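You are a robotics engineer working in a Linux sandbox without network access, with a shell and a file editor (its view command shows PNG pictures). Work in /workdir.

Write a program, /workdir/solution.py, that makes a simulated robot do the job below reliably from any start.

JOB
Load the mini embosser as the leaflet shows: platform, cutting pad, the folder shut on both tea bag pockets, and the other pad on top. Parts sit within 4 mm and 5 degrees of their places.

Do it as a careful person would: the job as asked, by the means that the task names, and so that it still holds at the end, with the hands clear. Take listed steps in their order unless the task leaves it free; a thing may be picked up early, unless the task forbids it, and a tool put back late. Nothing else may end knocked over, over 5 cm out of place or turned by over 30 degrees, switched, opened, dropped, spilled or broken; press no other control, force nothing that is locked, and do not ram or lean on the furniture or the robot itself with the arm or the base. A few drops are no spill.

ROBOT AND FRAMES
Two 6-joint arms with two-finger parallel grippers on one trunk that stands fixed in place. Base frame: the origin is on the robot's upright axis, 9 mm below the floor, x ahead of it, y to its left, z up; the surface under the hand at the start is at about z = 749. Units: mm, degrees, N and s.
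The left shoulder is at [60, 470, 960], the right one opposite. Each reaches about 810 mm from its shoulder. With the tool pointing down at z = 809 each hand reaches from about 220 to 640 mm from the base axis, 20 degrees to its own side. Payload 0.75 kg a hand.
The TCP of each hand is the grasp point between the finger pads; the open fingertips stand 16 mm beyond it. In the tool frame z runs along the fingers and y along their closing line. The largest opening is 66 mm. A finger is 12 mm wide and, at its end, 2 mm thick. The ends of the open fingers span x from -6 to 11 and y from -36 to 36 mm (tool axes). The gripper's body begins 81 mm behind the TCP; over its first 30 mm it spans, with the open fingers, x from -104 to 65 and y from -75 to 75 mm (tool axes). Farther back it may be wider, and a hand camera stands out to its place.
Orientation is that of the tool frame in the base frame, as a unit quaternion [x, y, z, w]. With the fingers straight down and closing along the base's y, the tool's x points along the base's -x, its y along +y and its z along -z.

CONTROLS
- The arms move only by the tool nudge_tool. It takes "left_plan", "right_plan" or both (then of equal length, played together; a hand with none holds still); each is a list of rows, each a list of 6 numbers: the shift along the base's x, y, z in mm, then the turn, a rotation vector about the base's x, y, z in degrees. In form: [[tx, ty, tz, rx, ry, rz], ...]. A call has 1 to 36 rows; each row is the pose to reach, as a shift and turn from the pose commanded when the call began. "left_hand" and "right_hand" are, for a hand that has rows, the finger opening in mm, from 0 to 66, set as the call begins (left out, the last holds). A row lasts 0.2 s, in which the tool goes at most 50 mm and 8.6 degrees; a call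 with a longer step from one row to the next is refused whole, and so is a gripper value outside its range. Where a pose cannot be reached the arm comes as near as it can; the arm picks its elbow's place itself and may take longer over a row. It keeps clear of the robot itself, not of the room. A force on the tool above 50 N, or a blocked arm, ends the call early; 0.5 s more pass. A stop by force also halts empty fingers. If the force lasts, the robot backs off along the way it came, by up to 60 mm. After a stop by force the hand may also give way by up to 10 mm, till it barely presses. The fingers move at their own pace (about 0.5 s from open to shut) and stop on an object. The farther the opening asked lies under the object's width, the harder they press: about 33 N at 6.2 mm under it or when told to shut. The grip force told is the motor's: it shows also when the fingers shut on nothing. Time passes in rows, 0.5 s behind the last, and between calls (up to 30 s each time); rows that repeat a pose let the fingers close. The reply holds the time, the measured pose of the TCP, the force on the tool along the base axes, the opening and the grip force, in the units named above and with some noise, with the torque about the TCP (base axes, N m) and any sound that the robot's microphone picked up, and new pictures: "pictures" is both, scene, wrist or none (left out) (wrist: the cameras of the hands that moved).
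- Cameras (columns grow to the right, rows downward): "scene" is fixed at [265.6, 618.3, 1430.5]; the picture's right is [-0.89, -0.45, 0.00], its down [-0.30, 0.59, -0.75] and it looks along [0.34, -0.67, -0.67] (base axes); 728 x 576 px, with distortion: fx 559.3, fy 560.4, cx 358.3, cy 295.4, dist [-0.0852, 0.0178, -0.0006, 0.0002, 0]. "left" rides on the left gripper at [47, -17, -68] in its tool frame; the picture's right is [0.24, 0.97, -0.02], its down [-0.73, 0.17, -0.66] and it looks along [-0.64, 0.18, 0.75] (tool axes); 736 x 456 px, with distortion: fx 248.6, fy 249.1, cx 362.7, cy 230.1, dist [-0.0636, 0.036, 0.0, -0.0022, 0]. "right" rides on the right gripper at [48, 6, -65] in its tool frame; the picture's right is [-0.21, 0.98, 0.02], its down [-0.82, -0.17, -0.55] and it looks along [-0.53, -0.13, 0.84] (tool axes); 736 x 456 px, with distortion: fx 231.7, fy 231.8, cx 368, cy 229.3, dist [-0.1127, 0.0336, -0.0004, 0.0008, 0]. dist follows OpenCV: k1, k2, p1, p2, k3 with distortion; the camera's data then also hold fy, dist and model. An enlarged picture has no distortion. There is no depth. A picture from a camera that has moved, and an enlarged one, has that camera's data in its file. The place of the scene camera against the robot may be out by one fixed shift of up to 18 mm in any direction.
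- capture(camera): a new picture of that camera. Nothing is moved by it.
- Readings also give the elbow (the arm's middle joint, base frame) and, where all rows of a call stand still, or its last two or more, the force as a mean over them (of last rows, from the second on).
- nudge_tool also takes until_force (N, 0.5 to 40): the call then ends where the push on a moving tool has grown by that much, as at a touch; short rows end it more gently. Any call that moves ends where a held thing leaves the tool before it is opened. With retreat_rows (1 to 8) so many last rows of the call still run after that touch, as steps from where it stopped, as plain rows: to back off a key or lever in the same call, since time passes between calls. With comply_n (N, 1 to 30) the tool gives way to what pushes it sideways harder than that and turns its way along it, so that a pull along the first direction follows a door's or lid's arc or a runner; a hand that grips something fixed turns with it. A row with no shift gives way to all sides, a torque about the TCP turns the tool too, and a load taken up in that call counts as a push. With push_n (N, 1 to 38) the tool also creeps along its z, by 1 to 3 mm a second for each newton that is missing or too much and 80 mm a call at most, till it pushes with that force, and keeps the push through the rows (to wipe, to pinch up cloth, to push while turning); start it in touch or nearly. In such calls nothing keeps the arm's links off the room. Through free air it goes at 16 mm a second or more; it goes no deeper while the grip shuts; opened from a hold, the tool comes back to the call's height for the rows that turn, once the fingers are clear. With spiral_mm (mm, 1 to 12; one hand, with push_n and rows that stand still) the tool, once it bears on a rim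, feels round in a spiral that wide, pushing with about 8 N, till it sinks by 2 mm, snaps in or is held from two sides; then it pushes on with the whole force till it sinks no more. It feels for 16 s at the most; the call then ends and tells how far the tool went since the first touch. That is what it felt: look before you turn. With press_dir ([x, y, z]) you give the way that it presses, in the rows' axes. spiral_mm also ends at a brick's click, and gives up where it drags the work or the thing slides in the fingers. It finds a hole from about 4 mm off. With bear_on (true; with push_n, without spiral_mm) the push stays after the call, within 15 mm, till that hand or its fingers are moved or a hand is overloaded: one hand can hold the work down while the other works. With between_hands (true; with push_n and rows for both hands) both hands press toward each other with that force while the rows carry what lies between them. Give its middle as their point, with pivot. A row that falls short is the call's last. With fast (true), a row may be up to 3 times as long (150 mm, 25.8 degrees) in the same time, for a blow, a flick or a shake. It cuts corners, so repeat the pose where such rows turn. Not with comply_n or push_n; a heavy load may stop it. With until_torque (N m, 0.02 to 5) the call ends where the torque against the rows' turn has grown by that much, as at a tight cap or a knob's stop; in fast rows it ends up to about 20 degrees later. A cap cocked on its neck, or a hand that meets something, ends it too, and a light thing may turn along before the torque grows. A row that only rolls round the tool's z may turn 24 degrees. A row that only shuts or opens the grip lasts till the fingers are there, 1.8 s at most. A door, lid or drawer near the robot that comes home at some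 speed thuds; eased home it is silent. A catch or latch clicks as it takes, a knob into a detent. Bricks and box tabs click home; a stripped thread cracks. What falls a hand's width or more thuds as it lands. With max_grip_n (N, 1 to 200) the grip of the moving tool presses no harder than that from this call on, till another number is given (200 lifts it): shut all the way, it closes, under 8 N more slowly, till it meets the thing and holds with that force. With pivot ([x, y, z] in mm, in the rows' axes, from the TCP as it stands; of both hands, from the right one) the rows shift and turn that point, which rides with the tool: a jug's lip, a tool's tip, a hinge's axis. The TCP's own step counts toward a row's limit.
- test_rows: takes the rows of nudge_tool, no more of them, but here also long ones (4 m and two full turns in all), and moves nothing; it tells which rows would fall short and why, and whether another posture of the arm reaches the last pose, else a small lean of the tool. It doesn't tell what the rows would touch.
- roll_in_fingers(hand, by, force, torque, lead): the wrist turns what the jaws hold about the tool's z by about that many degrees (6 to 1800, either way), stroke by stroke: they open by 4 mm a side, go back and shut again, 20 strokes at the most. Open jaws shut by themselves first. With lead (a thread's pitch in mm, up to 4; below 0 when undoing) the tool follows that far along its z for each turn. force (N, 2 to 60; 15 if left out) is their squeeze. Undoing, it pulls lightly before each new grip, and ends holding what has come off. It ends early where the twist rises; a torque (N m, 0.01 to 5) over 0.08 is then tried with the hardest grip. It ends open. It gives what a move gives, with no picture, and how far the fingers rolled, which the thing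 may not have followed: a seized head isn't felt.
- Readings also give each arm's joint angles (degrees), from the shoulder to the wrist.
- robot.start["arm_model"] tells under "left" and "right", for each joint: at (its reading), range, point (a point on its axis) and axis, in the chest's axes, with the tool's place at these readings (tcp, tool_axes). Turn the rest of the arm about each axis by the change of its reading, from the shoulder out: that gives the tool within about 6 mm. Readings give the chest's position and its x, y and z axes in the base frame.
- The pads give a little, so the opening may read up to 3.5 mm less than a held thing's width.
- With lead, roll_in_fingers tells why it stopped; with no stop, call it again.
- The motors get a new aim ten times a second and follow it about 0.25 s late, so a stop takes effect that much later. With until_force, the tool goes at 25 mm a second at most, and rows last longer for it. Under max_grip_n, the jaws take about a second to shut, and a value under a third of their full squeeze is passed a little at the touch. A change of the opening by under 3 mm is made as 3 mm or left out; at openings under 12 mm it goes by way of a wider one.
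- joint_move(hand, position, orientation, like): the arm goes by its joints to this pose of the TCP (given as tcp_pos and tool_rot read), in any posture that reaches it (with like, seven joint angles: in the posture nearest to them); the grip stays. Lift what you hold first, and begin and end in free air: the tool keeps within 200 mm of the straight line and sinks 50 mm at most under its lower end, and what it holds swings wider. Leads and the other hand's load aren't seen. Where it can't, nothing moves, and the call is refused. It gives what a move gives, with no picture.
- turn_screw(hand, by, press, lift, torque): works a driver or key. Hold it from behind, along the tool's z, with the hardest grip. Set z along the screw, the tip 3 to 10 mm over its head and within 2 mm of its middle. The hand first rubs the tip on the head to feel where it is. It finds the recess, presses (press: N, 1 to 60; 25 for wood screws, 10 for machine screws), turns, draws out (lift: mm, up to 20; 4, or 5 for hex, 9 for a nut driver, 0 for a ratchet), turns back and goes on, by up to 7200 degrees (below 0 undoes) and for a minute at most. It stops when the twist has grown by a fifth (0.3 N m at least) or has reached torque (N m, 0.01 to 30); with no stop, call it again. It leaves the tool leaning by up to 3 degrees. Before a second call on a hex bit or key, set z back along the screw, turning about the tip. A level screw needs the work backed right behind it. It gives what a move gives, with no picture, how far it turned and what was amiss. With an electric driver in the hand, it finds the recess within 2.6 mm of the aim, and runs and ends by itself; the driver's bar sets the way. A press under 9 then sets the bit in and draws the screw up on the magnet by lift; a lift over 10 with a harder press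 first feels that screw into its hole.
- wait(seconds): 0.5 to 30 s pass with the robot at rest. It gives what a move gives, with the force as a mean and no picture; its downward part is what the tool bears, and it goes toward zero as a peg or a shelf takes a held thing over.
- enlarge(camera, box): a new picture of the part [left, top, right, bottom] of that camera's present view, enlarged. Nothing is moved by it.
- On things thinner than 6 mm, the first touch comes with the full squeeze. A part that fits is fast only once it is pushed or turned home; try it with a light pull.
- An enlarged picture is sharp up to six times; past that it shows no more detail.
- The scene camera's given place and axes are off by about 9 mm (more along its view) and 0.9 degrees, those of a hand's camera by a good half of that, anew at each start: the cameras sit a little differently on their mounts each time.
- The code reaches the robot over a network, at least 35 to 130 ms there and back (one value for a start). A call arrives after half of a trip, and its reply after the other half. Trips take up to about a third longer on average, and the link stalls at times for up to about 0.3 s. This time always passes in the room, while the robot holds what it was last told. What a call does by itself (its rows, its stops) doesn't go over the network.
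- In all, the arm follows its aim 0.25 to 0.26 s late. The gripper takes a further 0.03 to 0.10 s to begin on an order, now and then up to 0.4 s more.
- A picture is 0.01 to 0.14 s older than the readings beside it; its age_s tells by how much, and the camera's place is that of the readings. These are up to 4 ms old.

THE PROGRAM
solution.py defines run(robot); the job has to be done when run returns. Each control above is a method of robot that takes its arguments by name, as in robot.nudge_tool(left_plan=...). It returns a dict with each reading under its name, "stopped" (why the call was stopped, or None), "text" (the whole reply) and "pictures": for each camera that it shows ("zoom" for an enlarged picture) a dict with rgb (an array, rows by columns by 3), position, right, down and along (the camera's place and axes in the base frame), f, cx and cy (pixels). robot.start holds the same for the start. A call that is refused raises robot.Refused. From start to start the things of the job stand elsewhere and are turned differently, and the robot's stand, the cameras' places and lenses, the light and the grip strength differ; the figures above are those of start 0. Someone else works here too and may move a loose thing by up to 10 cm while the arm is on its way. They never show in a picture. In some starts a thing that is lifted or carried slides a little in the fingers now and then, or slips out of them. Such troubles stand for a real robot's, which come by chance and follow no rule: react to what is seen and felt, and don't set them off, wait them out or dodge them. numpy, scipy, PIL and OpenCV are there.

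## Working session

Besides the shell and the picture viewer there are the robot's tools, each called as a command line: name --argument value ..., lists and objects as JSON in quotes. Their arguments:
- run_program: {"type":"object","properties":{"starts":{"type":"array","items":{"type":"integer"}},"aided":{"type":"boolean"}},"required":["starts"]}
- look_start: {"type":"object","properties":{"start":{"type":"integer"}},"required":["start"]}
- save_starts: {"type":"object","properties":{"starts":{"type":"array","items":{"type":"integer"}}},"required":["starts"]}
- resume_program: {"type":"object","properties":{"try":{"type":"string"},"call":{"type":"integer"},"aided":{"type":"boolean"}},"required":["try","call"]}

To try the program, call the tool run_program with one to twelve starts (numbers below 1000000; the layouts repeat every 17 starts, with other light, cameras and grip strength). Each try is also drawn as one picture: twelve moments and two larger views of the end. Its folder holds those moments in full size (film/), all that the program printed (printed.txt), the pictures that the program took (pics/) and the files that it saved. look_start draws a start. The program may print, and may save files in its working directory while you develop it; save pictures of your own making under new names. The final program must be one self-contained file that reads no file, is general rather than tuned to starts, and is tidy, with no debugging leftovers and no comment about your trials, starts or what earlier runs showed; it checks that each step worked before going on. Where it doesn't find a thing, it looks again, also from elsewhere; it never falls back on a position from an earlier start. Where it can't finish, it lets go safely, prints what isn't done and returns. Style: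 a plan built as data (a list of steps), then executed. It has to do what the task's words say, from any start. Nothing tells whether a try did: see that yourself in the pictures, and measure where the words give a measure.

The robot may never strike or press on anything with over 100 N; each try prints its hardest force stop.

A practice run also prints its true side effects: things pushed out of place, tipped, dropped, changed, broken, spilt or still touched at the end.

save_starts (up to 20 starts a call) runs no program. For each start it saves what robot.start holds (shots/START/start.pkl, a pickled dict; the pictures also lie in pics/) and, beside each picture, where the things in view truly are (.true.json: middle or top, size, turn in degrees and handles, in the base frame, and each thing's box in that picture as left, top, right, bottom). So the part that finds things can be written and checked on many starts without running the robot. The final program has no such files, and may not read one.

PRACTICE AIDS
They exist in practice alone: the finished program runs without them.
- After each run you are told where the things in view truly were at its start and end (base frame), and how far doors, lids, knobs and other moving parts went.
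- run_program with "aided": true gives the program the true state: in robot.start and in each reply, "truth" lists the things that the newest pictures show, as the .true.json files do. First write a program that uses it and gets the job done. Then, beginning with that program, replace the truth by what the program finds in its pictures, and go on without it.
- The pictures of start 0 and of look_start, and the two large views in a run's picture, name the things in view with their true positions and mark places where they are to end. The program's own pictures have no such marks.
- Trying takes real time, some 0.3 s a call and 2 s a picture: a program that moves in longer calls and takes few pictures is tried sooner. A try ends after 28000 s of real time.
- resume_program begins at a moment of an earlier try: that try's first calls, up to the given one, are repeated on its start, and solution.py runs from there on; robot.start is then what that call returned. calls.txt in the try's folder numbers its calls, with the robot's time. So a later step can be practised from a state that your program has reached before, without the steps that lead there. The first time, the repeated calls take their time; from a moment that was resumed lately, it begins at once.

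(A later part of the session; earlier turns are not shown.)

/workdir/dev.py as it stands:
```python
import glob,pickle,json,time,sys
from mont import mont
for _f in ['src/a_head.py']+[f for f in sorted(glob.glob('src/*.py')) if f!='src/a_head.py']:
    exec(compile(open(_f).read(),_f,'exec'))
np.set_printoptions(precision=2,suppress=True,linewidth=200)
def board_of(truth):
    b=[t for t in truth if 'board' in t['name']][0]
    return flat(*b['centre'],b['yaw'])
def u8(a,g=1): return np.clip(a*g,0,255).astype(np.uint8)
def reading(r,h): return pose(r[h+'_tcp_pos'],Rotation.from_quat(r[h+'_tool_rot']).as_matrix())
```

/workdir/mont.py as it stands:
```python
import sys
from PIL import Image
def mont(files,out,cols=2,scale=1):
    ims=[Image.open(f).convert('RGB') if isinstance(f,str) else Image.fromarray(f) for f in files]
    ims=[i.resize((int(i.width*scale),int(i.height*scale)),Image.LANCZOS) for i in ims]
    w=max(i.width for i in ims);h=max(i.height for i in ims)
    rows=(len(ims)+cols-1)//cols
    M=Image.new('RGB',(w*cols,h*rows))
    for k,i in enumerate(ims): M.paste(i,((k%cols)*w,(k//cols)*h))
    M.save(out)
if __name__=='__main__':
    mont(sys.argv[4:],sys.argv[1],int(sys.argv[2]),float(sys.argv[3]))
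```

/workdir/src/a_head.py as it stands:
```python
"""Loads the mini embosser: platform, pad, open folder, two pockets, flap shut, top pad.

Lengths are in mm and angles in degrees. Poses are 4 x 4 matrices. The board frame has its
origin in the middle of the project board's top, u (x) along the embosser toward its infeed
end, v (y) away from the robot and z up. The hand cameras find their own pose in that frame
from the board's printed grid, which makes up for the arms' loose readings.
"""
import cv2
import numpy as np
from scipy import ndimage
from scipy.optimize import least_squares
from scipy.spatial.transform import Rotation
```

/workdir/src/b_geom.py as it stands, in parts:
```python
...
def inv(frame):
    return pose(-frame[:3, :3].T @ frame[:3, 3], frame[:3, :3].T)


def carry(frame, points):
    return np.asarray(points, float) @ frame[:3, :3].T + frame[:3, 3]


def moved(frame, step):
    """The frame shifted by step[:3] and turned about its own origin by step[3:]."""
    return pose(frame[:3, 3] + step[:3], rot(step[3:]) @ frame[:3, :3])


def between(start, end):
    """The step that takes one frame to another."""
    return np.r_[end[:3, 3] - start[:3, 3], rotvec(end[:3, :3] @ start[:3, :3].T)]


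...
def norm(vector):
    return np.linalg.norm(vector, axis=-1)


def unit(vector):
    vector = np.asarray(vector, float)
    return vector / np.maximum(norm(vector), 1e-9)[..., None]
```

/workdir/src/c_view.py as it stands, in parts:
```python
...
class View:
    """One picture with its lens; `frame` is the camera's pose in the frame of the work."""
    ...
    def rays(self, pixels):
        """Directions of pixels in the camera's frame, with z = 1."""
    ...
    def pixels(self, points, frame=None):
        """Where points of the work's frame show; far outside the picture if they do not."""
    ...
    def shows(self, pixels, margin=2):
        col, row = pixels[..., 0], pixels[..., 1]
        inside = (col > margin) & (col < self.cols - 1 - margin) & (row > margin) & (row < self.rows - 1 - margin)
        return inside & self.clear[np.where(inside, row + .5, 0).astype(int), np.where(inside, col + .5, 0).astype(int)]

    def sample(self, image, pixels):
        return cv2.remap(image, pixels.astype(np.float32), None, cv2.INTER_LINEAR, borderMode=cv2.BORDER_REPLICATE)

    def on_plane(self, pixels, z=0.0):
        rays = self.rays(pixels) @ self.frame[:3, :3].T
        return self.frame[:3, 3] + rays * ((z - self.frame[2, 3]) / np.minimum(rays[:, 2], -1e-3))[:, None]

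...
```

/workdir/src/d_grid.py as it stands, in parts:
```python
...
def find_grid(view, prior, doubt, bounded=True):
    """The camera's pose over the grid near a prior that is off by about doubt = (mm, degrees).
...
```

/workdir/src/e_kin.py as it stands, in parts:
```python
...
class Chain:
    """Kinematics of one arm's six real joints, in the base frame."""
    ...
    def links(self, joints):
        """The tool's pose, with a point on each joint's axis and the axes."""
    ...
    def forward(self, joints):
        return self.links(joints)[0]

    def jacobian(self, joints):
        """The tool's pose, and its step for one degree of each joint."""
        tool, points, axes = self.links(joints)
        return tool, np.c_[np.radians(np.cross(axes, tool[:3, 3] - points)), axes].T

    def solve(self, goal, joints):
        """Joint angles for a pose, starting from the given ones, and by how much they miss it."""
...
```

```bash
cd /workdir
cat > t.py <<'E'
from dev import *
def grav(c,q):
    T,P,A=c.links(q)
    ms=[(2,(P[1]+P[2])/2,.8),(3,P[2]*.5+P[4]*.5,.8),(6,P[4]+T[:3,2]*85-T[:3,0]*12,.8)]
    return np.array([sum(m*np.cross(p-P[j],(0,0,-9.81))@A[j]/1000 for k,p,m in ms if k>j) for j in range(6)])
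out={}
for s in (13,2,8,4):
  L=pickle.load(open(f'runs/006_start{s}/log.pkl','rb'));B=board_of(L[0]['truth'])
  for h in ('right','left'):
    c=Chain(L[0],h);S=[];q0=c.at;play=np.zeros(6)
    for i,r in enumerate(L[1:-10]):
        if r['cmd'][0]!=h:continue
        T=reading(r,h);q=c.solve(T,np.array(r[h+'_joint angles'])[c.real])[0];play=np.clip(play+(q-q0)/.3,-1,1);q0=q
        if h in r['pictures']:
            v=View(r['pictures'][h]);S.append(dict(i=i+1,v=v,q=q,G=grav(c,q),play=play,M=inv(T)@v.told,T=T,f=find_grid(v,inv(B)@v.told,(10,4))))
    def model(p,d):
        return inv(moved(B,p[:6]))@c.forward(d['q']+p[6:12]+p[18:24]*d['G']+p[24:30]*np.tanh(d['G']/.02)+p[30:36]*d['play'])@moved(d['M'],p[12:18])
    sig=np.r_[2,2,2,.5,.5,.5,[3]*6,4,4,4,.5,.5,.5,1,.3,.3,3,3,3,[1]*12]
    def res(p,sg):
        o=[p/sg]
        for d in S:
            if d['f']: o.append(between(model(p,d),d['f'][0])/np.r_[[.4]*3,[.12]*3])
        return np.concatenate(o)
    p=least_squares(res,np.zeros(36),args=(sig,),loss='soft_l1',max_nfev=15).x
    bad=0
    for d in S:
        f=find_grid(d['v'],model(p,d),(3,1))
        if not(f and d['f'] and norm(between(f[0],d['f'][0])[:3])<2):bad+=1
        d['f']=f
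    p=least_squares(res,p,args=(sig,),loss='soft_l1',max_nfev=15).x
    R=np.array([between(model(p,d),d['f'][0]) for d in S if d['f']])
    print(s,h,len(S),len(R),'changed',bad,'mad',np.median(np.abs(R),0)*1.48,'max',np.abs(R).max(0));print(' board',p[:6],'off',p[6:12],'cam',p[12:18],'\n grav',p[18:24],'sgn',p[24:30],'play',p[30:])
    out[s,h]=[{k:v for k,v in d.items() if k!='v'}|{'model':model(p,d)} for d in S]
pickle.dump(out,open('my/fits.pkl','wb'))
E
time python3 t.py | tr -s ' '
```

```text
13 right 30 30 changed 2 mad [0.4 0.33 0.16 0.06 0.08 0.05] max [ 1.15 19.48 0.44 0.16 0.11 0.14]
 board [-5.75 -5.61 2.71 0.57 0.29 -0.58] off [ 2.07 0.36 0.06 -7.3 1.65 -2.16] cam [-4.74 -2.39 12.59 -0.54 0.33 -0.26] 
 grav [-0. -0. 0.03 -0.53 -0.46 0.01] sgn [ 0. -0.06 0.08 -0.01 -0.01 0.31] play [-0. -0.03 -0.01 -0.02 -0. -0.02]
13 left 14 14 changed 0 mad [0.18 0.11 0.26 0.04 0.05 0.04] max [0.48 1.49 0.61 0.58 0.06 0.1 ]
 board [ 3.3 -3.01 -0.85 0.32 0.19 -0.23] off [-1.19 0.16 -0.66 4.27 -0.29 2.1 ] cam [-0.46 -0.35 -3.75 -0.01 -0.5 -0.05] 
 grav [-0. 0.01 0.03 0.26 -1.33 0.02] sgn [ 0. 0.02 -0.07 -0.02 0.02 0.12] play [ 0.02 0. -0.01 -0.01 -0.01 -0.01]
2 right 30 30 changed 1 mad [0.19 0.13 0.16 0.06 0.03 0.02] max [0.49 0.32 0.31 0.12 0.1 0.1 ]
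 board [3.1 1.13 1.57 0.21 0.03 0.32] off [ 1.92 0.3 -0.17 -4.2 -1.88 1.58] cam [-4.81 -2.6 6.46 -0.35 -0.18 0.07] 
 grav [ 0. -0. -0.08 0.08 -0.12 0. ] sgn [-0. 0.03 -0.02 -0.02 0.01 0.04] play [-0.01 0.01 0. -0.01 0.01 -0.01]
2 left 14 14 changed 2 mad [0.21 0.19 0.13 0.07 0.06 0.04] max [0.75 0.31 0.24 0.1 0.2 0.08]
 board [ 3.04 -1.87 -1.26 0.08 0.14 -0.48] off [ 0.08 0.13 0.07 0.3 -1.57 -2.38] cam [-8.29 4.65 -1.91 0.37 0.09 0.03] 
 grav [ 0. -0. 0.01 -0.24 -0.07 0. ] sgn [-0. 0.01 0.01 0.01 -0. 0.04] play [ 0.01 0.01 -0. 0.01 -0.01 0.01]
8 right 30 30 changed 5 mad [0.18 0.16 0.12 0.05 0.04 0.03] max [0.62 1.14 0.36 0.35 0.1 0.12]
 board [-2.02 -2.71 -0.45 0.45 0.44 0.11] off [ 2.67 0.28 0.31 -7.66 -0.29 1.65] cam [ 2.89 2.37 -1.96 0.14 -0.3 0.02] 
 grav [ 0. 0.01 -0.08 -0.29 0.14 0.01] sgn [ 0. 0.03 0.03 0.01 -0.02 0.05] play [-0. -0. -0.01 -0.01 -0.01 -0. ]
8 left 14 14 changed 1 mad [0.34 0.17 0.14 0.04 0.06 0.04] max [ 0.52 19.3 0.62 0.41 0.3 0.16]
 board [-3.49 1.78 0.21 -0.1 0.08 0.62] off [-1.05 -0.25 0.35 1.74 2.23 -1.03] cam [ 3.32 1.56 -4.56 0.04 -0.1 0. ] 
 grav [ 0. 0.04 -0.03 -0.58 -0.51 -0.01] sgn [-0. -0.03 0.04 0.05 0.04 0. ] play [ 0. -0.01 0.02 0. 0.02 0. ]
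4 right 30 30 changed 3 mad [0.27 0.16 0.16 0.03 0.04 0.03] max [0.47 0.4 0.36 0.12 0.14 0.08]
 board [ 6.82 2.18 -0. -0.28 -0.18 0.17] off [-1.35 -0.22 0.23 4.05 -2. 1.57] cam [ 3.67 -0.91 -2.37 -0.54 0.23 0.05] 
 grav [ 0. 0. -0.04 0.12 0.06 -0.01] sgn [ 0. -0.02 0.03 -0.02 -0. -0.03] play [-0. 0.01 -0.01 0.01 -0.01 -0.01]
4 left 14 14 changed 0 mad [0.25 0.24 0.11 0.04 0.03 0.03] max [0.48 3.56 0.31 1.09 0.15 0.1 ]
 board [-0.79 0.74 0.23 -0.09 0.07 0.18] off [ 0.61 0.47 -0.42 -1.98 0.32 -0.4 ] cam [ 0.46 -0.45 -2.41 -0.44 0.07 0.01] 
 grav [-0. -0.03 0.09 -0.22 -0.18 -0.02] sgn [-0. 0.05 -0.05 0.01 0. -0.11] play [-0.01 -0.01 0. 0. -0.01 -0.02]
real	1m5.766s
user	1m4.102s
sys	0m1.315s
```

```bash
cd /workdir
cat > t.py <<'E'
from dev import *
F=pickle.load(open('my/fits.pkl','rb'))
cams={(13,'right'):[-4.74,-2.39,12.59,-0.54,0.33,-0.26],(2,'right'):[-4.81,-2.6,6.46,-0.35,-0.18,0.07],(8,'right'):[2.89,2.37,-1.96,0.14,-0.3,0.02],(4,'right'):[3.67,-0.91,-2.37,-0.54,0.23,0.05],(2,'left'):[-8.29,4.65,-1.91,0.37,0.09,0.03],(8,'left'):[3.32,1.56,-4.56,0.04,-0.1,0.]}
ims=[];keep={}
for (s,h),cp in cams.items():
    L=pickle.load(open(f'runs/006_start{s}/log.pkl','rb'));d=F[s,h][0]
    v=View(L[d['i']]['pictures'][h]);v.frame=moved(d['M'],np.array(cp));im=u8(255*(v.rgb/255)**.6)
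    keep[s,h]=(v.frame,[(r['pictures'][h],r[h+'_opening']) for r in [L[d['i']]]+L[-10:] if h in r['pictures']])
    for sy in(-1,1):
        for p in v.pixels([[-6,33*sy,16],[6,33*sy,16]]): cv2.circle(im,tuple(np.round(p*8).astype(int)),12,(255,0,0),-1,cv2.LINE_AA,3)
    ims.append(im);print(s,h,v.frame[:3,3],[o for _,o in keep[s,h][1]])
pickle.dump(keep,open('my/fing.pkl','wb'))
mont(ims,'my/a.png',2)
E
python3 t.py
```

```text
13 right [ 48.66  13.01 -54.92] [66.0, 56.1, 42.0, 20.1, 0.0, 66.0]
2 right [ 47.56   3.45 -59.56] [66.0, 55.9, 42.1, 20.0, 0.0, 66.0]
8 right [ 52.76  14.34 -65.18] [65.9, 56.0, 42.0, 19.9, 0.0, 65.9]
4 right [ 55.44   5.89 -70.32] [66.0, 56.0, 42.0, 20.0, 0.0, 65.8]
2 left [ 35.82 -12.35 -63.24] [66.0, 55.9, 42.1, 20.0, 0.0, 66.0]
8 left [ 56.79  -9.3  -67.2 ] [65.9, 56.0, 42.0, 19.9, 0.0, 65.9]
```

View /workdir/my/a.png

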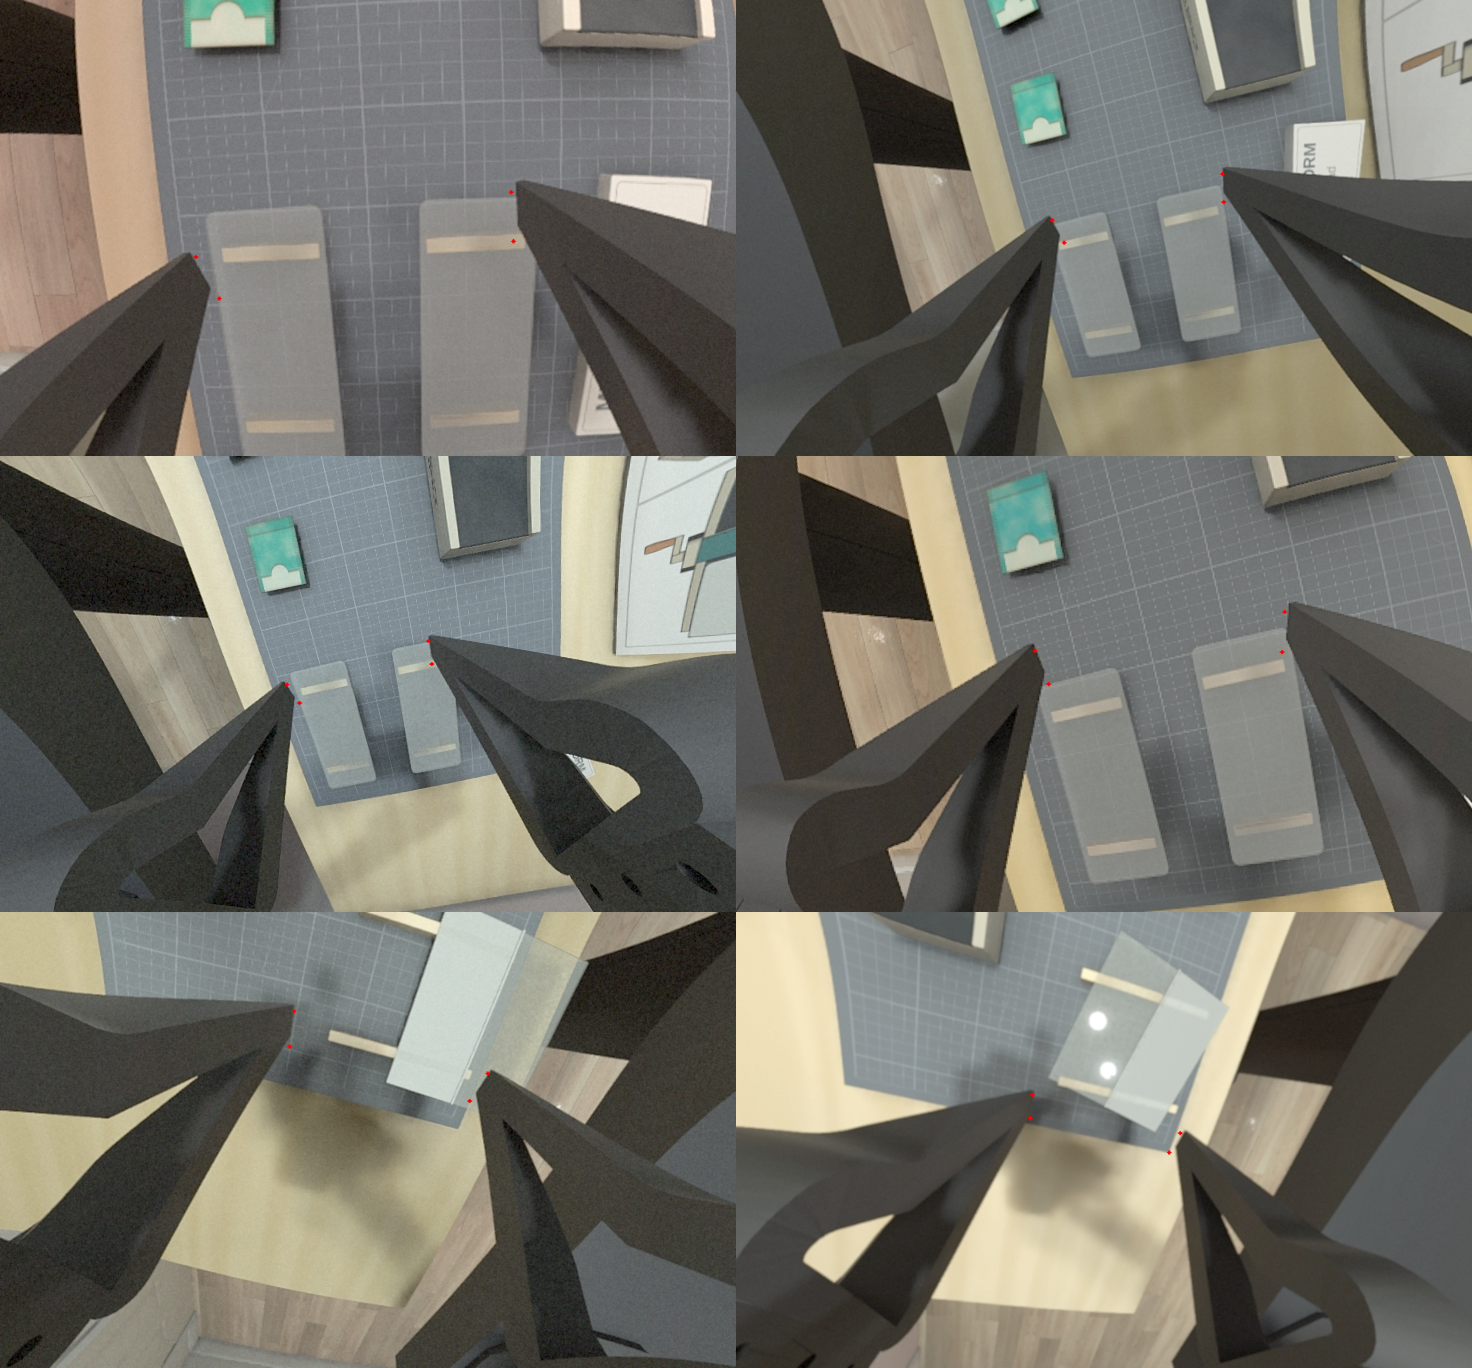

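```bash
cd /workdir; cat > src/d2_edges.py <<'E'

# ---------------------------------------------------------------- edges of known shapes

def stroke(start, end, outward, spacing=4.0, trim=2.0):
    """Probes along a straight edge: each is a point, a point 1 mm on, and a point 1 mm outside."""
    start, end = np.asarray(start, float), np.asarray(end, float)
    length, way = norm(end - start), unit(end - start)
    points = start + np.linspace(trim, length - trim, max(2, int(length / spacing)))[:, None] * way
    return np.stack([points, points + way, points + np.asarray(outward, float)], 1)


def edge_profiles(view, probes, reach):
    """Colour slopes across the probes, outward; also their pixels, normals and which are in sight."""
    at, on, out = np.moveaxis(view.pixels(probes), 1, 0)
    way = unit(on - at)
    normal = way[:, ::-1] * (-1, 1)
    normal *= np.where(((out - at) * normal).sum(1) < 0, -1, 1)[:, None]
    line = at[:, None] + np.arange(-reach - 1, reach + 1.01, .5)[:, None] * normal[:, None]
    seen = view.shows(line).all(1)
    colour = np.mean([view.sample(view.log, line + slide * way[:, None]) for slide in (-3, -1.5, 0, 1.5, 3)], 0)
    return colour[:, 4:] - colour[:, :-4], at, normal, seen


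def find_edges(view, probes, reach, sense=0, floor=.03):
    """The edge within `reach` pixels of each probe: its pixel, its normal, whether found, whether in sight.

    A sense of 1 asks for a brighter inside, -1 for a darker one, 0 for any change of colour.
    """
    slopes, at, normal, seen = edge_profiles(view, probes, reach)
    power = -sense * slopes.mean(2) if sense else norm(slopes) / np.sqrt(3)
    steps = np.linspace(-reach, reach, power.shape[1])
    crest = np.zeros_like(power, bool)
    crest[:, 1:-1] = (power[:, 1:-1] >= power[:, 2:]) & (power[:, 1:-1] > power[:, :-2]) & (power[:, 1:-1] > floor)
    best = (crest * np.sqrt(np.abs(power)) * np.exp(-(steps / reach) ** 2)).argmax(1).clip(1, len(steps) - 2)
    before, peak, after = (power[np.arange(len(best)), best + i] for i in (-1, 0, 1))
    offset = steps[best] + .25 * np.clip((after - before) / np.maximum(2 * peak - before - after, 1e-6), -1, 1)
    return at + offset[:, None] * normal, normal, seen & crest.any(1), seen


def fit_edges(views, shape, start, doubt, reaches=(6, 4, 3), sense=0, floor=.03):
    """Fits the numbers of shape(numbers, view) -> probes to the edges in the views.

    Gives the numbers, their standard errors and, for each probe, how often it was met and was in sight.
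    """
    start, doubt = np.asarray(start, float), np.asarray(doubt, float)
    numbers, nudges = start.copy(), np.eye(len(start)) * .01
    for reach in reaches:
        slopes, misses, found, seen = [], [], [], []
        for view in views:
            probes = shape(numbers, view)
            pixels, normal, hit, visible = find_edges(view, probes, reach, sense, floor)
            here = view.pixels(probes[:, 0])
            slopes.append(np.array([((view.pixels(shape(numbers + nudge, view)[:, 0]) - here) * normal).sum(1) / .01
                                    for nudge in nudges]).T * hit[:, None])
            misses.append(((pixels - here) * normal).sum(1))
            found.append(hit)
            seen.append(visible)
        slope, miss, hit = np.vstack(slopes), np.concatenate(misses), np.concatenate(found)
        step = np.zeros(len(start))
        for width in np.geomspace(reach, .8, 8):
            weight = hit / (1 + ((miss - slope @ step) / width) ** 2) ** 2
            information = slope.T @ (slope * weight[:, None]) + np.diag(doubt ** -2.0)
            step = np.linalg.solve(information, slope.T @ (weight * miss) - (numbers - start) / doubt ** 2)
        numbers = numbers + step
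    met = (hit & (np.abs(miss - slope @ step) < 1.3)).reshape(len(views), -1)
    return numbers, np.sqrt(np.diag(np.linalg.inv(information))), met.sum(0), np.sum(seen, 0)

E
cat >> dev.py <<'E'
def draw(v,probes,im=None,col=(255,0,0),r=8):
    if im is None: im=u8(255*(v.rgb/255)**.7)
    pts=probes[:,0] if np.ndim(probes)==3 else probes
    for p in v.pixels(pts):
        if p[0]>-100: cv2.circle(im,tuple(np.round(p*8).astype(int).tolist()),r,col,-1,cv2.LINE_AA,3)
    return im
E
cat > t.py <<'E'
from dev import *
K=pickle.load(open('my/fing.pkl','rb'))
def seg(a,b,o,n):
    a,b=np.array(a,float),np.array(b,float);w=unit(b-a);P=a+np.linspace(.12,.88,n)[:,None]*(b-a);return np.stack([P,P+w,P+o],1)
def shape(p,v):
    o=[]
    for s in(-1,1):
        f=np.vstack([seg([-6,p[0],p[1]],[6,p[0],p[2]],[0,-1,1],4),seg([p[3],p[0],17],[p[4],p[0],-23],[0,-1,0],12),seg([p[5],p[6],17],[p[7],p[8],-3],[-1,0,0],8)])
        f[...,1]=(f[...,1]+v.op/2)*s;o.append(f)
    return np.vstack(o)
V={}
for k,(fr,ps) in K.items():
    V[k]=[]
    for pic,op in ps:
        if op>30: v=View(pic);v.frame=fr;v.op=op;V[k].append(v)
A=sum(V.values(),[])
p,e,met,seen=fit_edges(A,shape,[1,18,18,6,16,-6,3,-6,7],[3]*9,(14,10,8,6,4,3),-1);print(p,e,met.sum(),seen.sum())
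ims=[]
for k,vs in V.items():
    q,e,met,seen=fit_edges(vs,lambda q,v:carry(moved(np.eye(4),q),shape(p,v)),np.zeros(6),[3,3,3,.1,.1,.6],(8,5,3),-1);print(k,q,e,met.sum(),seen.sum())
    ims.append(draw(vs[0],shape(p,vs[0])))
mont([ims[0],ims[4]],'my/a.png',2)
F=pickle.load(open('my/fits.pkl','rb'))
def emb(p,v):
    c,wi,wo,z,ue,yaw=p;o=[]
    for s in(-1,1):
        o+=[seg([-50,c+s*wi,z],[75,c+s*wi,z],[0,-s,0],20),seg([-50,c+s*wo,z],[75,c+s*wo,z],[0,s,0],20),seg([ue,c+s*wi,z],[ue,c+s*wo,z],[1,0,0],3)]
    o=np.vstack(o);o[...,1]+=np.radians(yaw)*o[...,0]
    hide=((o[:,2]-o[:,0])*(v.frame[:3,3]-o[:,0])).sum(1)>-5;o[hide]+=1e4
    return o
for s in (13,2,8,4):
    L=pickle.load(open(f'runs/006_start{s}/log.pkl','rb'));vs=[]
    for d in F[s,'right']:
        v=View(L[d['i']]['pictures']['right']);v.frame=d['model'];vs.append(v)
    p,e,met,seen=fit_edges(vs,emb,[75,30.5,38,32,75,0],[3]*6,(8,6,4,3),1,.15);print(s,p,e,met.sum(),seen.sum())
E
python3 t.py
```

```text
[ 0.58  7.55 20.11  3.99 16.96 -1.68  0.06 -9.07  2.18] [0.06 0.34 0.52 0.09 0.08 0.37 0.22 0.38 0.22] 496 1152
(13, 'right') [ 0.5   0.39 -1.42 -0.   -0.01 -0.4 ] [0.06 0.07 0.17 0.08 0.09 0.2 ] 105 192
(2, 'right') [-0.06 -0.11 -1.77  0.01 -0.01 -0.2 ] [0.08 0.11 0.28 0.1  0.1  0.29] 96 192
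(8, 'right') [ 0.41 -0.03 -0.6  -0.   -0.01 -0.12] [0.12 0.1  0.32 0.09 0.1  0.31] 126 192
(4, 'right') [ 0.22  0.53 -1.51 -0.01 -0.01  0.25] [0.07 0.08 0.23 0.09 0.1  0.25] 100 192
(2, 'left') [-0.11  0.21 -1.45 -0.01  0.01  0.57] [0.06 0.07 0.19 0.1  0.09 0.14] 128 192
(8, 'left') [ 0.79  0.78 -2.29 -0.    0.   -0.13] [0.15 0.12 0.54 0.1  0.1  0.39] 81 192
13 [74.49 30.23 37.8  33.84 74.56  0.04] [0.08 0.08 0.08 0.1  0.17 0.07] 249 429
2 [75.25 30.28 38.18 33.35 74.99 -0.06] [0.08 0.07 0.07 0.09 0.14 0.06] 535 690
8 [75.17 30.52 37.85 33.6  74.72  0.01] [0.1  0.1  0.1  0.11 0.15 0.07] 565 776
4 [75.09 30.28 38.08 33.35 74.73  0.02] [0.06 0.08 0.06 0.17 0.21 0.07] 319 464
```

View /workdir/my/a.png

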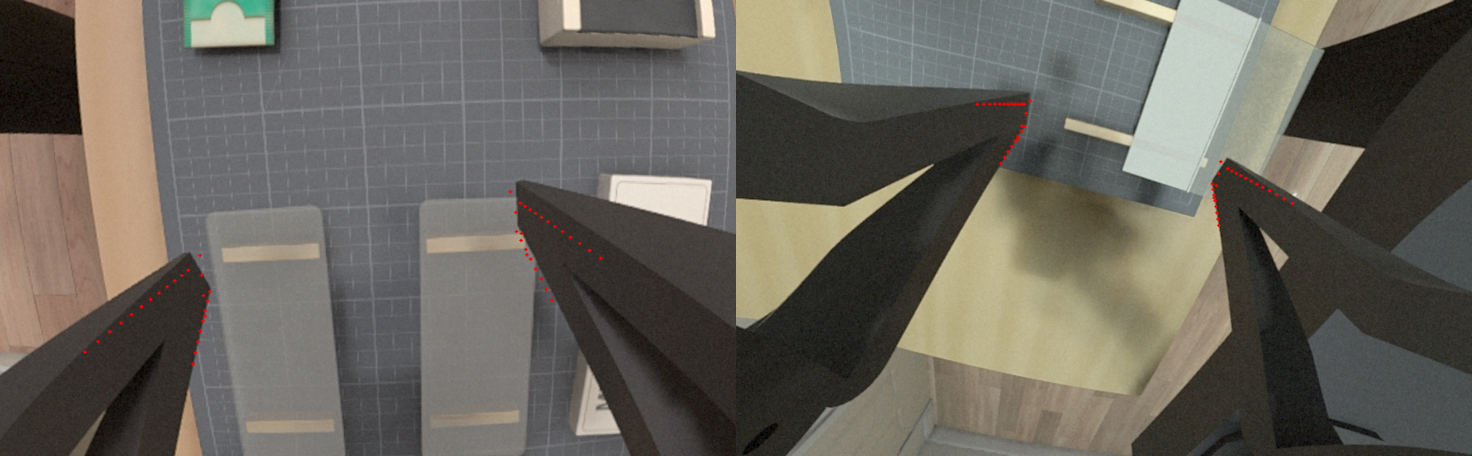

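```bash
cd /workdir
cat > t.py <<'E'
from dev import *
K=pickle.load(open('my/fing.pkl','rb'))
D={(13,'right'):[(191,253),(520,181),(210,288),(517,229),(160,455),(615,455),(0,395),(736,245)],
(2,'right'):[(314,215),(489,168),(323,236),(487,195),(297,455),(701,455),(164,350),(644,180)],
(8,'right'):[(285,226),(431,179),(295,242),(433,203),(272,455),(540,380),(180,330),(560,202)],
(4,'right'):[(297,188),(554,146),(308,219),(551,183),(258,455),(722,455),(130,295),(736,178)],
(2,'left'):[(294,93),(490,158),(291,127),(477,181),(100,400),(530,455),(100,80),(600,235)],
(8,'left'):[(296,179),(448,218),(297,201),(440,234),(180,400),(460,455),(150,213),(560,325)]}
V={}
for k,(fr,ps) in K.items():
    V[k]=[]
    for pic,op in ps:
        if op>10: v=View(pic);v.frame=fr;v.op=op;V[k].append(v)
def res(p):
    o=[]
    for k,d in D.items():
        v=V[k][0];d=np.array(d,float)
        for j,s in enumerate((-1,1)):
            m=lambda x:(np.array(x)+[0,33,0])*[1,s,1]
            o+=list(v.pixels([m(p[:3])])[0]-d[j])+list(v.pixels([m(p[3:6])])[0]-d[2+j])
            for a,b,px in((p[3:6],[p[6],p[7],-20],d[4+j]),(p[:3]+[0,1,0],[p[8],p[9],-10],d[6+j])):
                n=unit(np.cross(m(a)-v.frame[:3,3],m(b)-v.frame[:3,3]));o.append(200*n@v.frame[:3,:3]@unit(v.rays([px]))[0])
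    return o
f=least_squares(res,[-6,1,17,5,1,17,15,2,-10,10],loss='soft_l1');print(f.x,np.abs(f.fun).mean());p=f.x
def seg(a,b,o,n):
    a,b=np.array(a,float),np.array(b,float);w=unit(b-a);P=a+np.linspace(.15,.85,n)[:,None]*(b-a);return np.stack([P,P+w,P+o],1)
def shape(p,v):
    o=[]
    for s in(-1,1):
        f=np.vstack([seg(p[:3],p[3:6],[0,-1,1],4),seg([p[10],p[11],17],[p[6],p[7],-20],[0,-1,0],12),seg([p[12],p[13],17],[p[8],p[9],-10],[-1,0,0],10)[:8]])
        f[...,1]=(f[...,1]+v.op/2)*s;o.append(f)
    return np.vstack(o)
A=sum(V.values(),[])
p,e,met,seen=fit_edges(A,shape,np.r_[p,p[3],p[4],p[0],p[1]+1],[.5]*6+[2]*8,(8,6,4,3),-1,.08);print(p,e,met.sum(),seen.sum())
ims=[]
for k,vs in V.items():
    q,e,met,seen=fit_edges(vs,lambda q,v:carry(moved(np.eye(4),q),shape(p,v)),np.zeros(6),[3,3,3,.1,.1,.6],(8,5,3),-1,.08);print(k,q,e,met.sum(),seen.sum())
    ims.append(draw(vs[0],shape(p,vs[0])))
mont([ims[0],ims[4]],'my/a.png',2)
E
python3 t.py
```

```text
[  6.08   2.31  19.49  -2.04   0.04  14.9  -13.43   4.3    9.37  19.04] 2.49041896085941
[  6.35   1.22  19.37  -1.77  -0.26  14.54 -15.48   3.97  10.22  19.07  -1.29  -0.17   6.25   3.76] [0.48 0.15 0.42 0.46 0.14 0.37 0.25 0.13 0.74 1.48 0.25 0.13 0.62 1.41] 658 1440
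(13, 'right') [ 0.45  0.41 -1.55  0.    0.01 -0.36] [0.05 0.05 0.13 0.08 0.09 0.13] 149 240
(2, 'right') [ 0.2  -0.03 -0.16 -0.    0.    0.09] [0.08 0.07 0.22 0.09 0.1  0.18] 154 240
(8, 'right') [ 0.35 -0.01 -0.8   0.   -0.01 -0.16] [0.11 0.07 0.25 0.09 0.1  0.22] 170 240
(4, 'right') [ 0.38  0.49 -0.58 -0.02 -0.01  0.17] [0.05 0.05 0.14 0.09 0.1  0.12] 176 240
(2, 'left') [-0.02  0.1  -0.23  0.03 -0.    0.13] [0.08 0.06 0.23 0.09 0.1  0.16] 154 240
(8, 'left') [ 0.96  0.8  -1.1   0.01  0.01 -0.19] [0.11 0.07 0.28 0.09 0.1  0.22] 153 240
```

View /workdir/my/a.png

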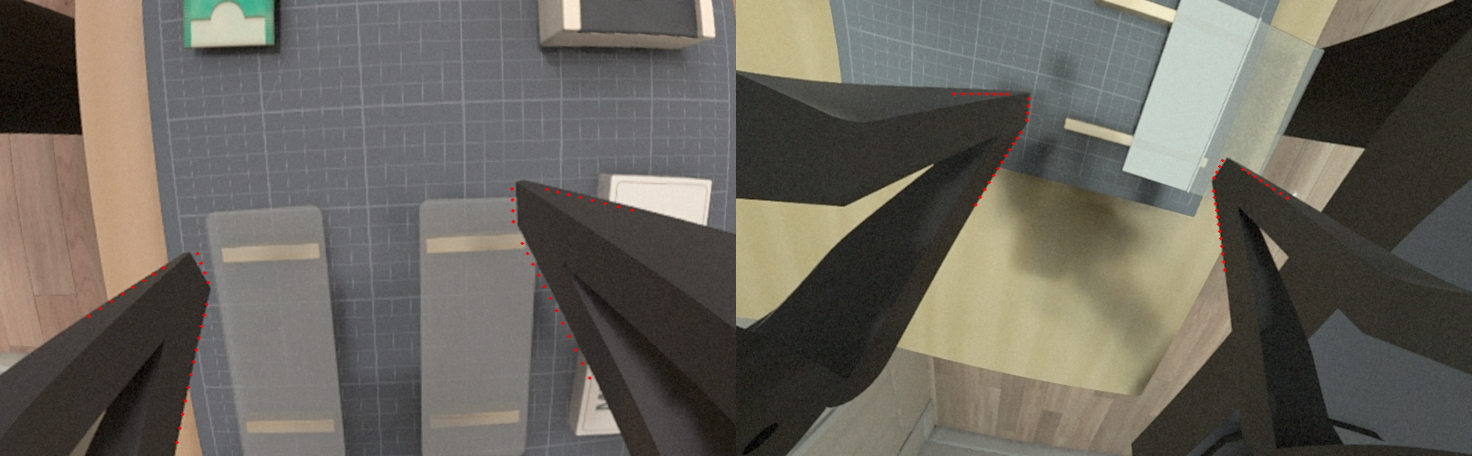

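```bash
cd /workdir
cat > t.py <<'E'
from dev import *
vs=[View(pickle.load(open(f'shots/{s}/start.pkl','rb'))['pictures']['scene']) for s in (0,6)]
f=least_squares(lambda p:np.r_[vs[0].pixels([p])[0]-(629,184),vs[1].pixels([p])[0]-(628,303)],[200,-600,830]);print(f.x,f.fun,vs[0].on_plane([(573,410)],f.x[2]),vs[1].on_plane([(0,498)],f.x[2]))
def grav(c,q):
    T,P,A=c.links(q)
    ms=[(2,(P[1]+P[2])/2,.8),(3,P[2]*.5+P[4]*.5,.8),(6,P[4]+T[:3,2]*85-T[:3,0]*12,.8)]
    return np.array([sum(m*np.cross(p-P[j],(0,0,-9.81))@A[j]/1000 for k,p,m in ms if k>j) for j in range(6)])
data=[]
for s in (13,2,8,4):
  L=pickle.load(open(f'runs/006_start{s}/log.pkl','rb'))
  for h in ('right','left'):
    c=Chain(L[0],h);Q=[c.at];E=[];G=[]
    for r in L[1:-10]:
        if r['cmd'][0]!=h:continue
        q=np.array(r[h+'_joint angles'])[c.real];Q.append(q);E.append(c.solve(r['cmd'][1],q)[0]-q);G.append(grav(c,q))
    data.append((np.diff(Q,axis=0),np.array(E),np.array(G),[np.linalg.inv(c.jacobian(q)[1])[:,:3] for q in Q[1:]],c.jacobian(c.at)[1],grav(c,c.at)))
def res(p):
    o=[]
    for D,E,G,JI,J0,G0 in data:
        off=(J0@np.r_[0,p[0]+p[1]*G0[1],p[2],0,p[3],0])[:3]
        o.append((E+np.array(JI)@off-p[4:10]-np.r_[0,p[10:14],0]*G-np.sign(D)*(p[14:20]+np.r_[0,p[20],0,0,0,0]*G))*(np.abs(D)>.15))
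    return o
f=least_squares(lambda p:np.r_[np.vstack(res(p)).ravel(),p[4:10]],np.zeros(21),loss='soft_l1',f_scale=.2);print(f.x)
for o,d in zip(res(f.x),data): n=(o!=0).sum(0);print(o.sum(0)/n,np.sqrt((o**2).sum(0)/n),(o*np.sign(d[0])).sum(0)/n)
print(np.vstack([d[2] for d in data]).min(0),np.vstack([d[2] for d in data]).max(0))
E
python3 t.py
```

```text
[ 201.37 -630.09  791.03] [ 4.06  2.59 -0.77 -3.78] [[208.19  58.8  791.03]] [[245.53 481.2  791.03]]
[-0.67 -0.12 -0.09 -0.14 -0.16 -0.55  0.41  0.35  0.63 -0.26 -0.14 -0.27 -0.71 -0.17  0.16  1.05  0.36  0.17  0.18  0.05  0.01]
[-0.01  0.03  0.06 -0.05 -0.09 -0.08] [0.15 0.3  0.32 0.39 0.34 0.36] [ 0.03  0.07  0.02 -0.03 -0.07  0.02]
[-0.01 -0.07 -0.12  0.06  0.06 -0.01] [0.14 0.52 0.28 0.26 0.25 0.28] [ 0.06 -0.17 -0.09  0.04  0.01  0.13]
[ 0.04  0.05  0.07 -0.25 -0.05  0.11] [0.18 0.36 0.33 0.45 0.3  0.34] [-0.01 -0.14 -0.06 -0.03 -0.03 -0.01]
[-0.07 -0.04 -0.13  0.24 -0.01 -0.36] [0.17 0.14 0.28 0.53 0.32 0.56] [-0.    0.05  0.13  0.27  0.19 -0.07]
[ 0.08 -0.02 -0.04 -0.07  0.07  0.1 ] [0.23 0.17 0.44 0.49 0.35 0.38] [ 0.    0.03 -0.05  0.04 -0.05 -0.05]
[-0.02  0.06 -0.21  0.1   0.16 -0.08] [0.18 0.2  0.34 0.38 0.33 0.43] [-0.03  0.1  -0.02  0.16  0.02 -0.06]
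[ 0.05 -0.05  0.08 -0.12 -0.08  0.01] [0.18 0.18 0.31 0.34 0.34 0.3 ] [-0.02 -0.03  0.02 -0.   -0.03  0.03]
[-0.02 -0.11 -0.07  0.15  0.07 -0.15] [0.16 0.27 0.34 0.38 0.35 0.4 ] [-0.02 -0.01  0.11  0.11  0.02 -0.06]
[ 0.    4.46  2.28 -0.27 -0.12 -0.01] [0.   9.31 3.66 0.09 0.16 0.01]
```

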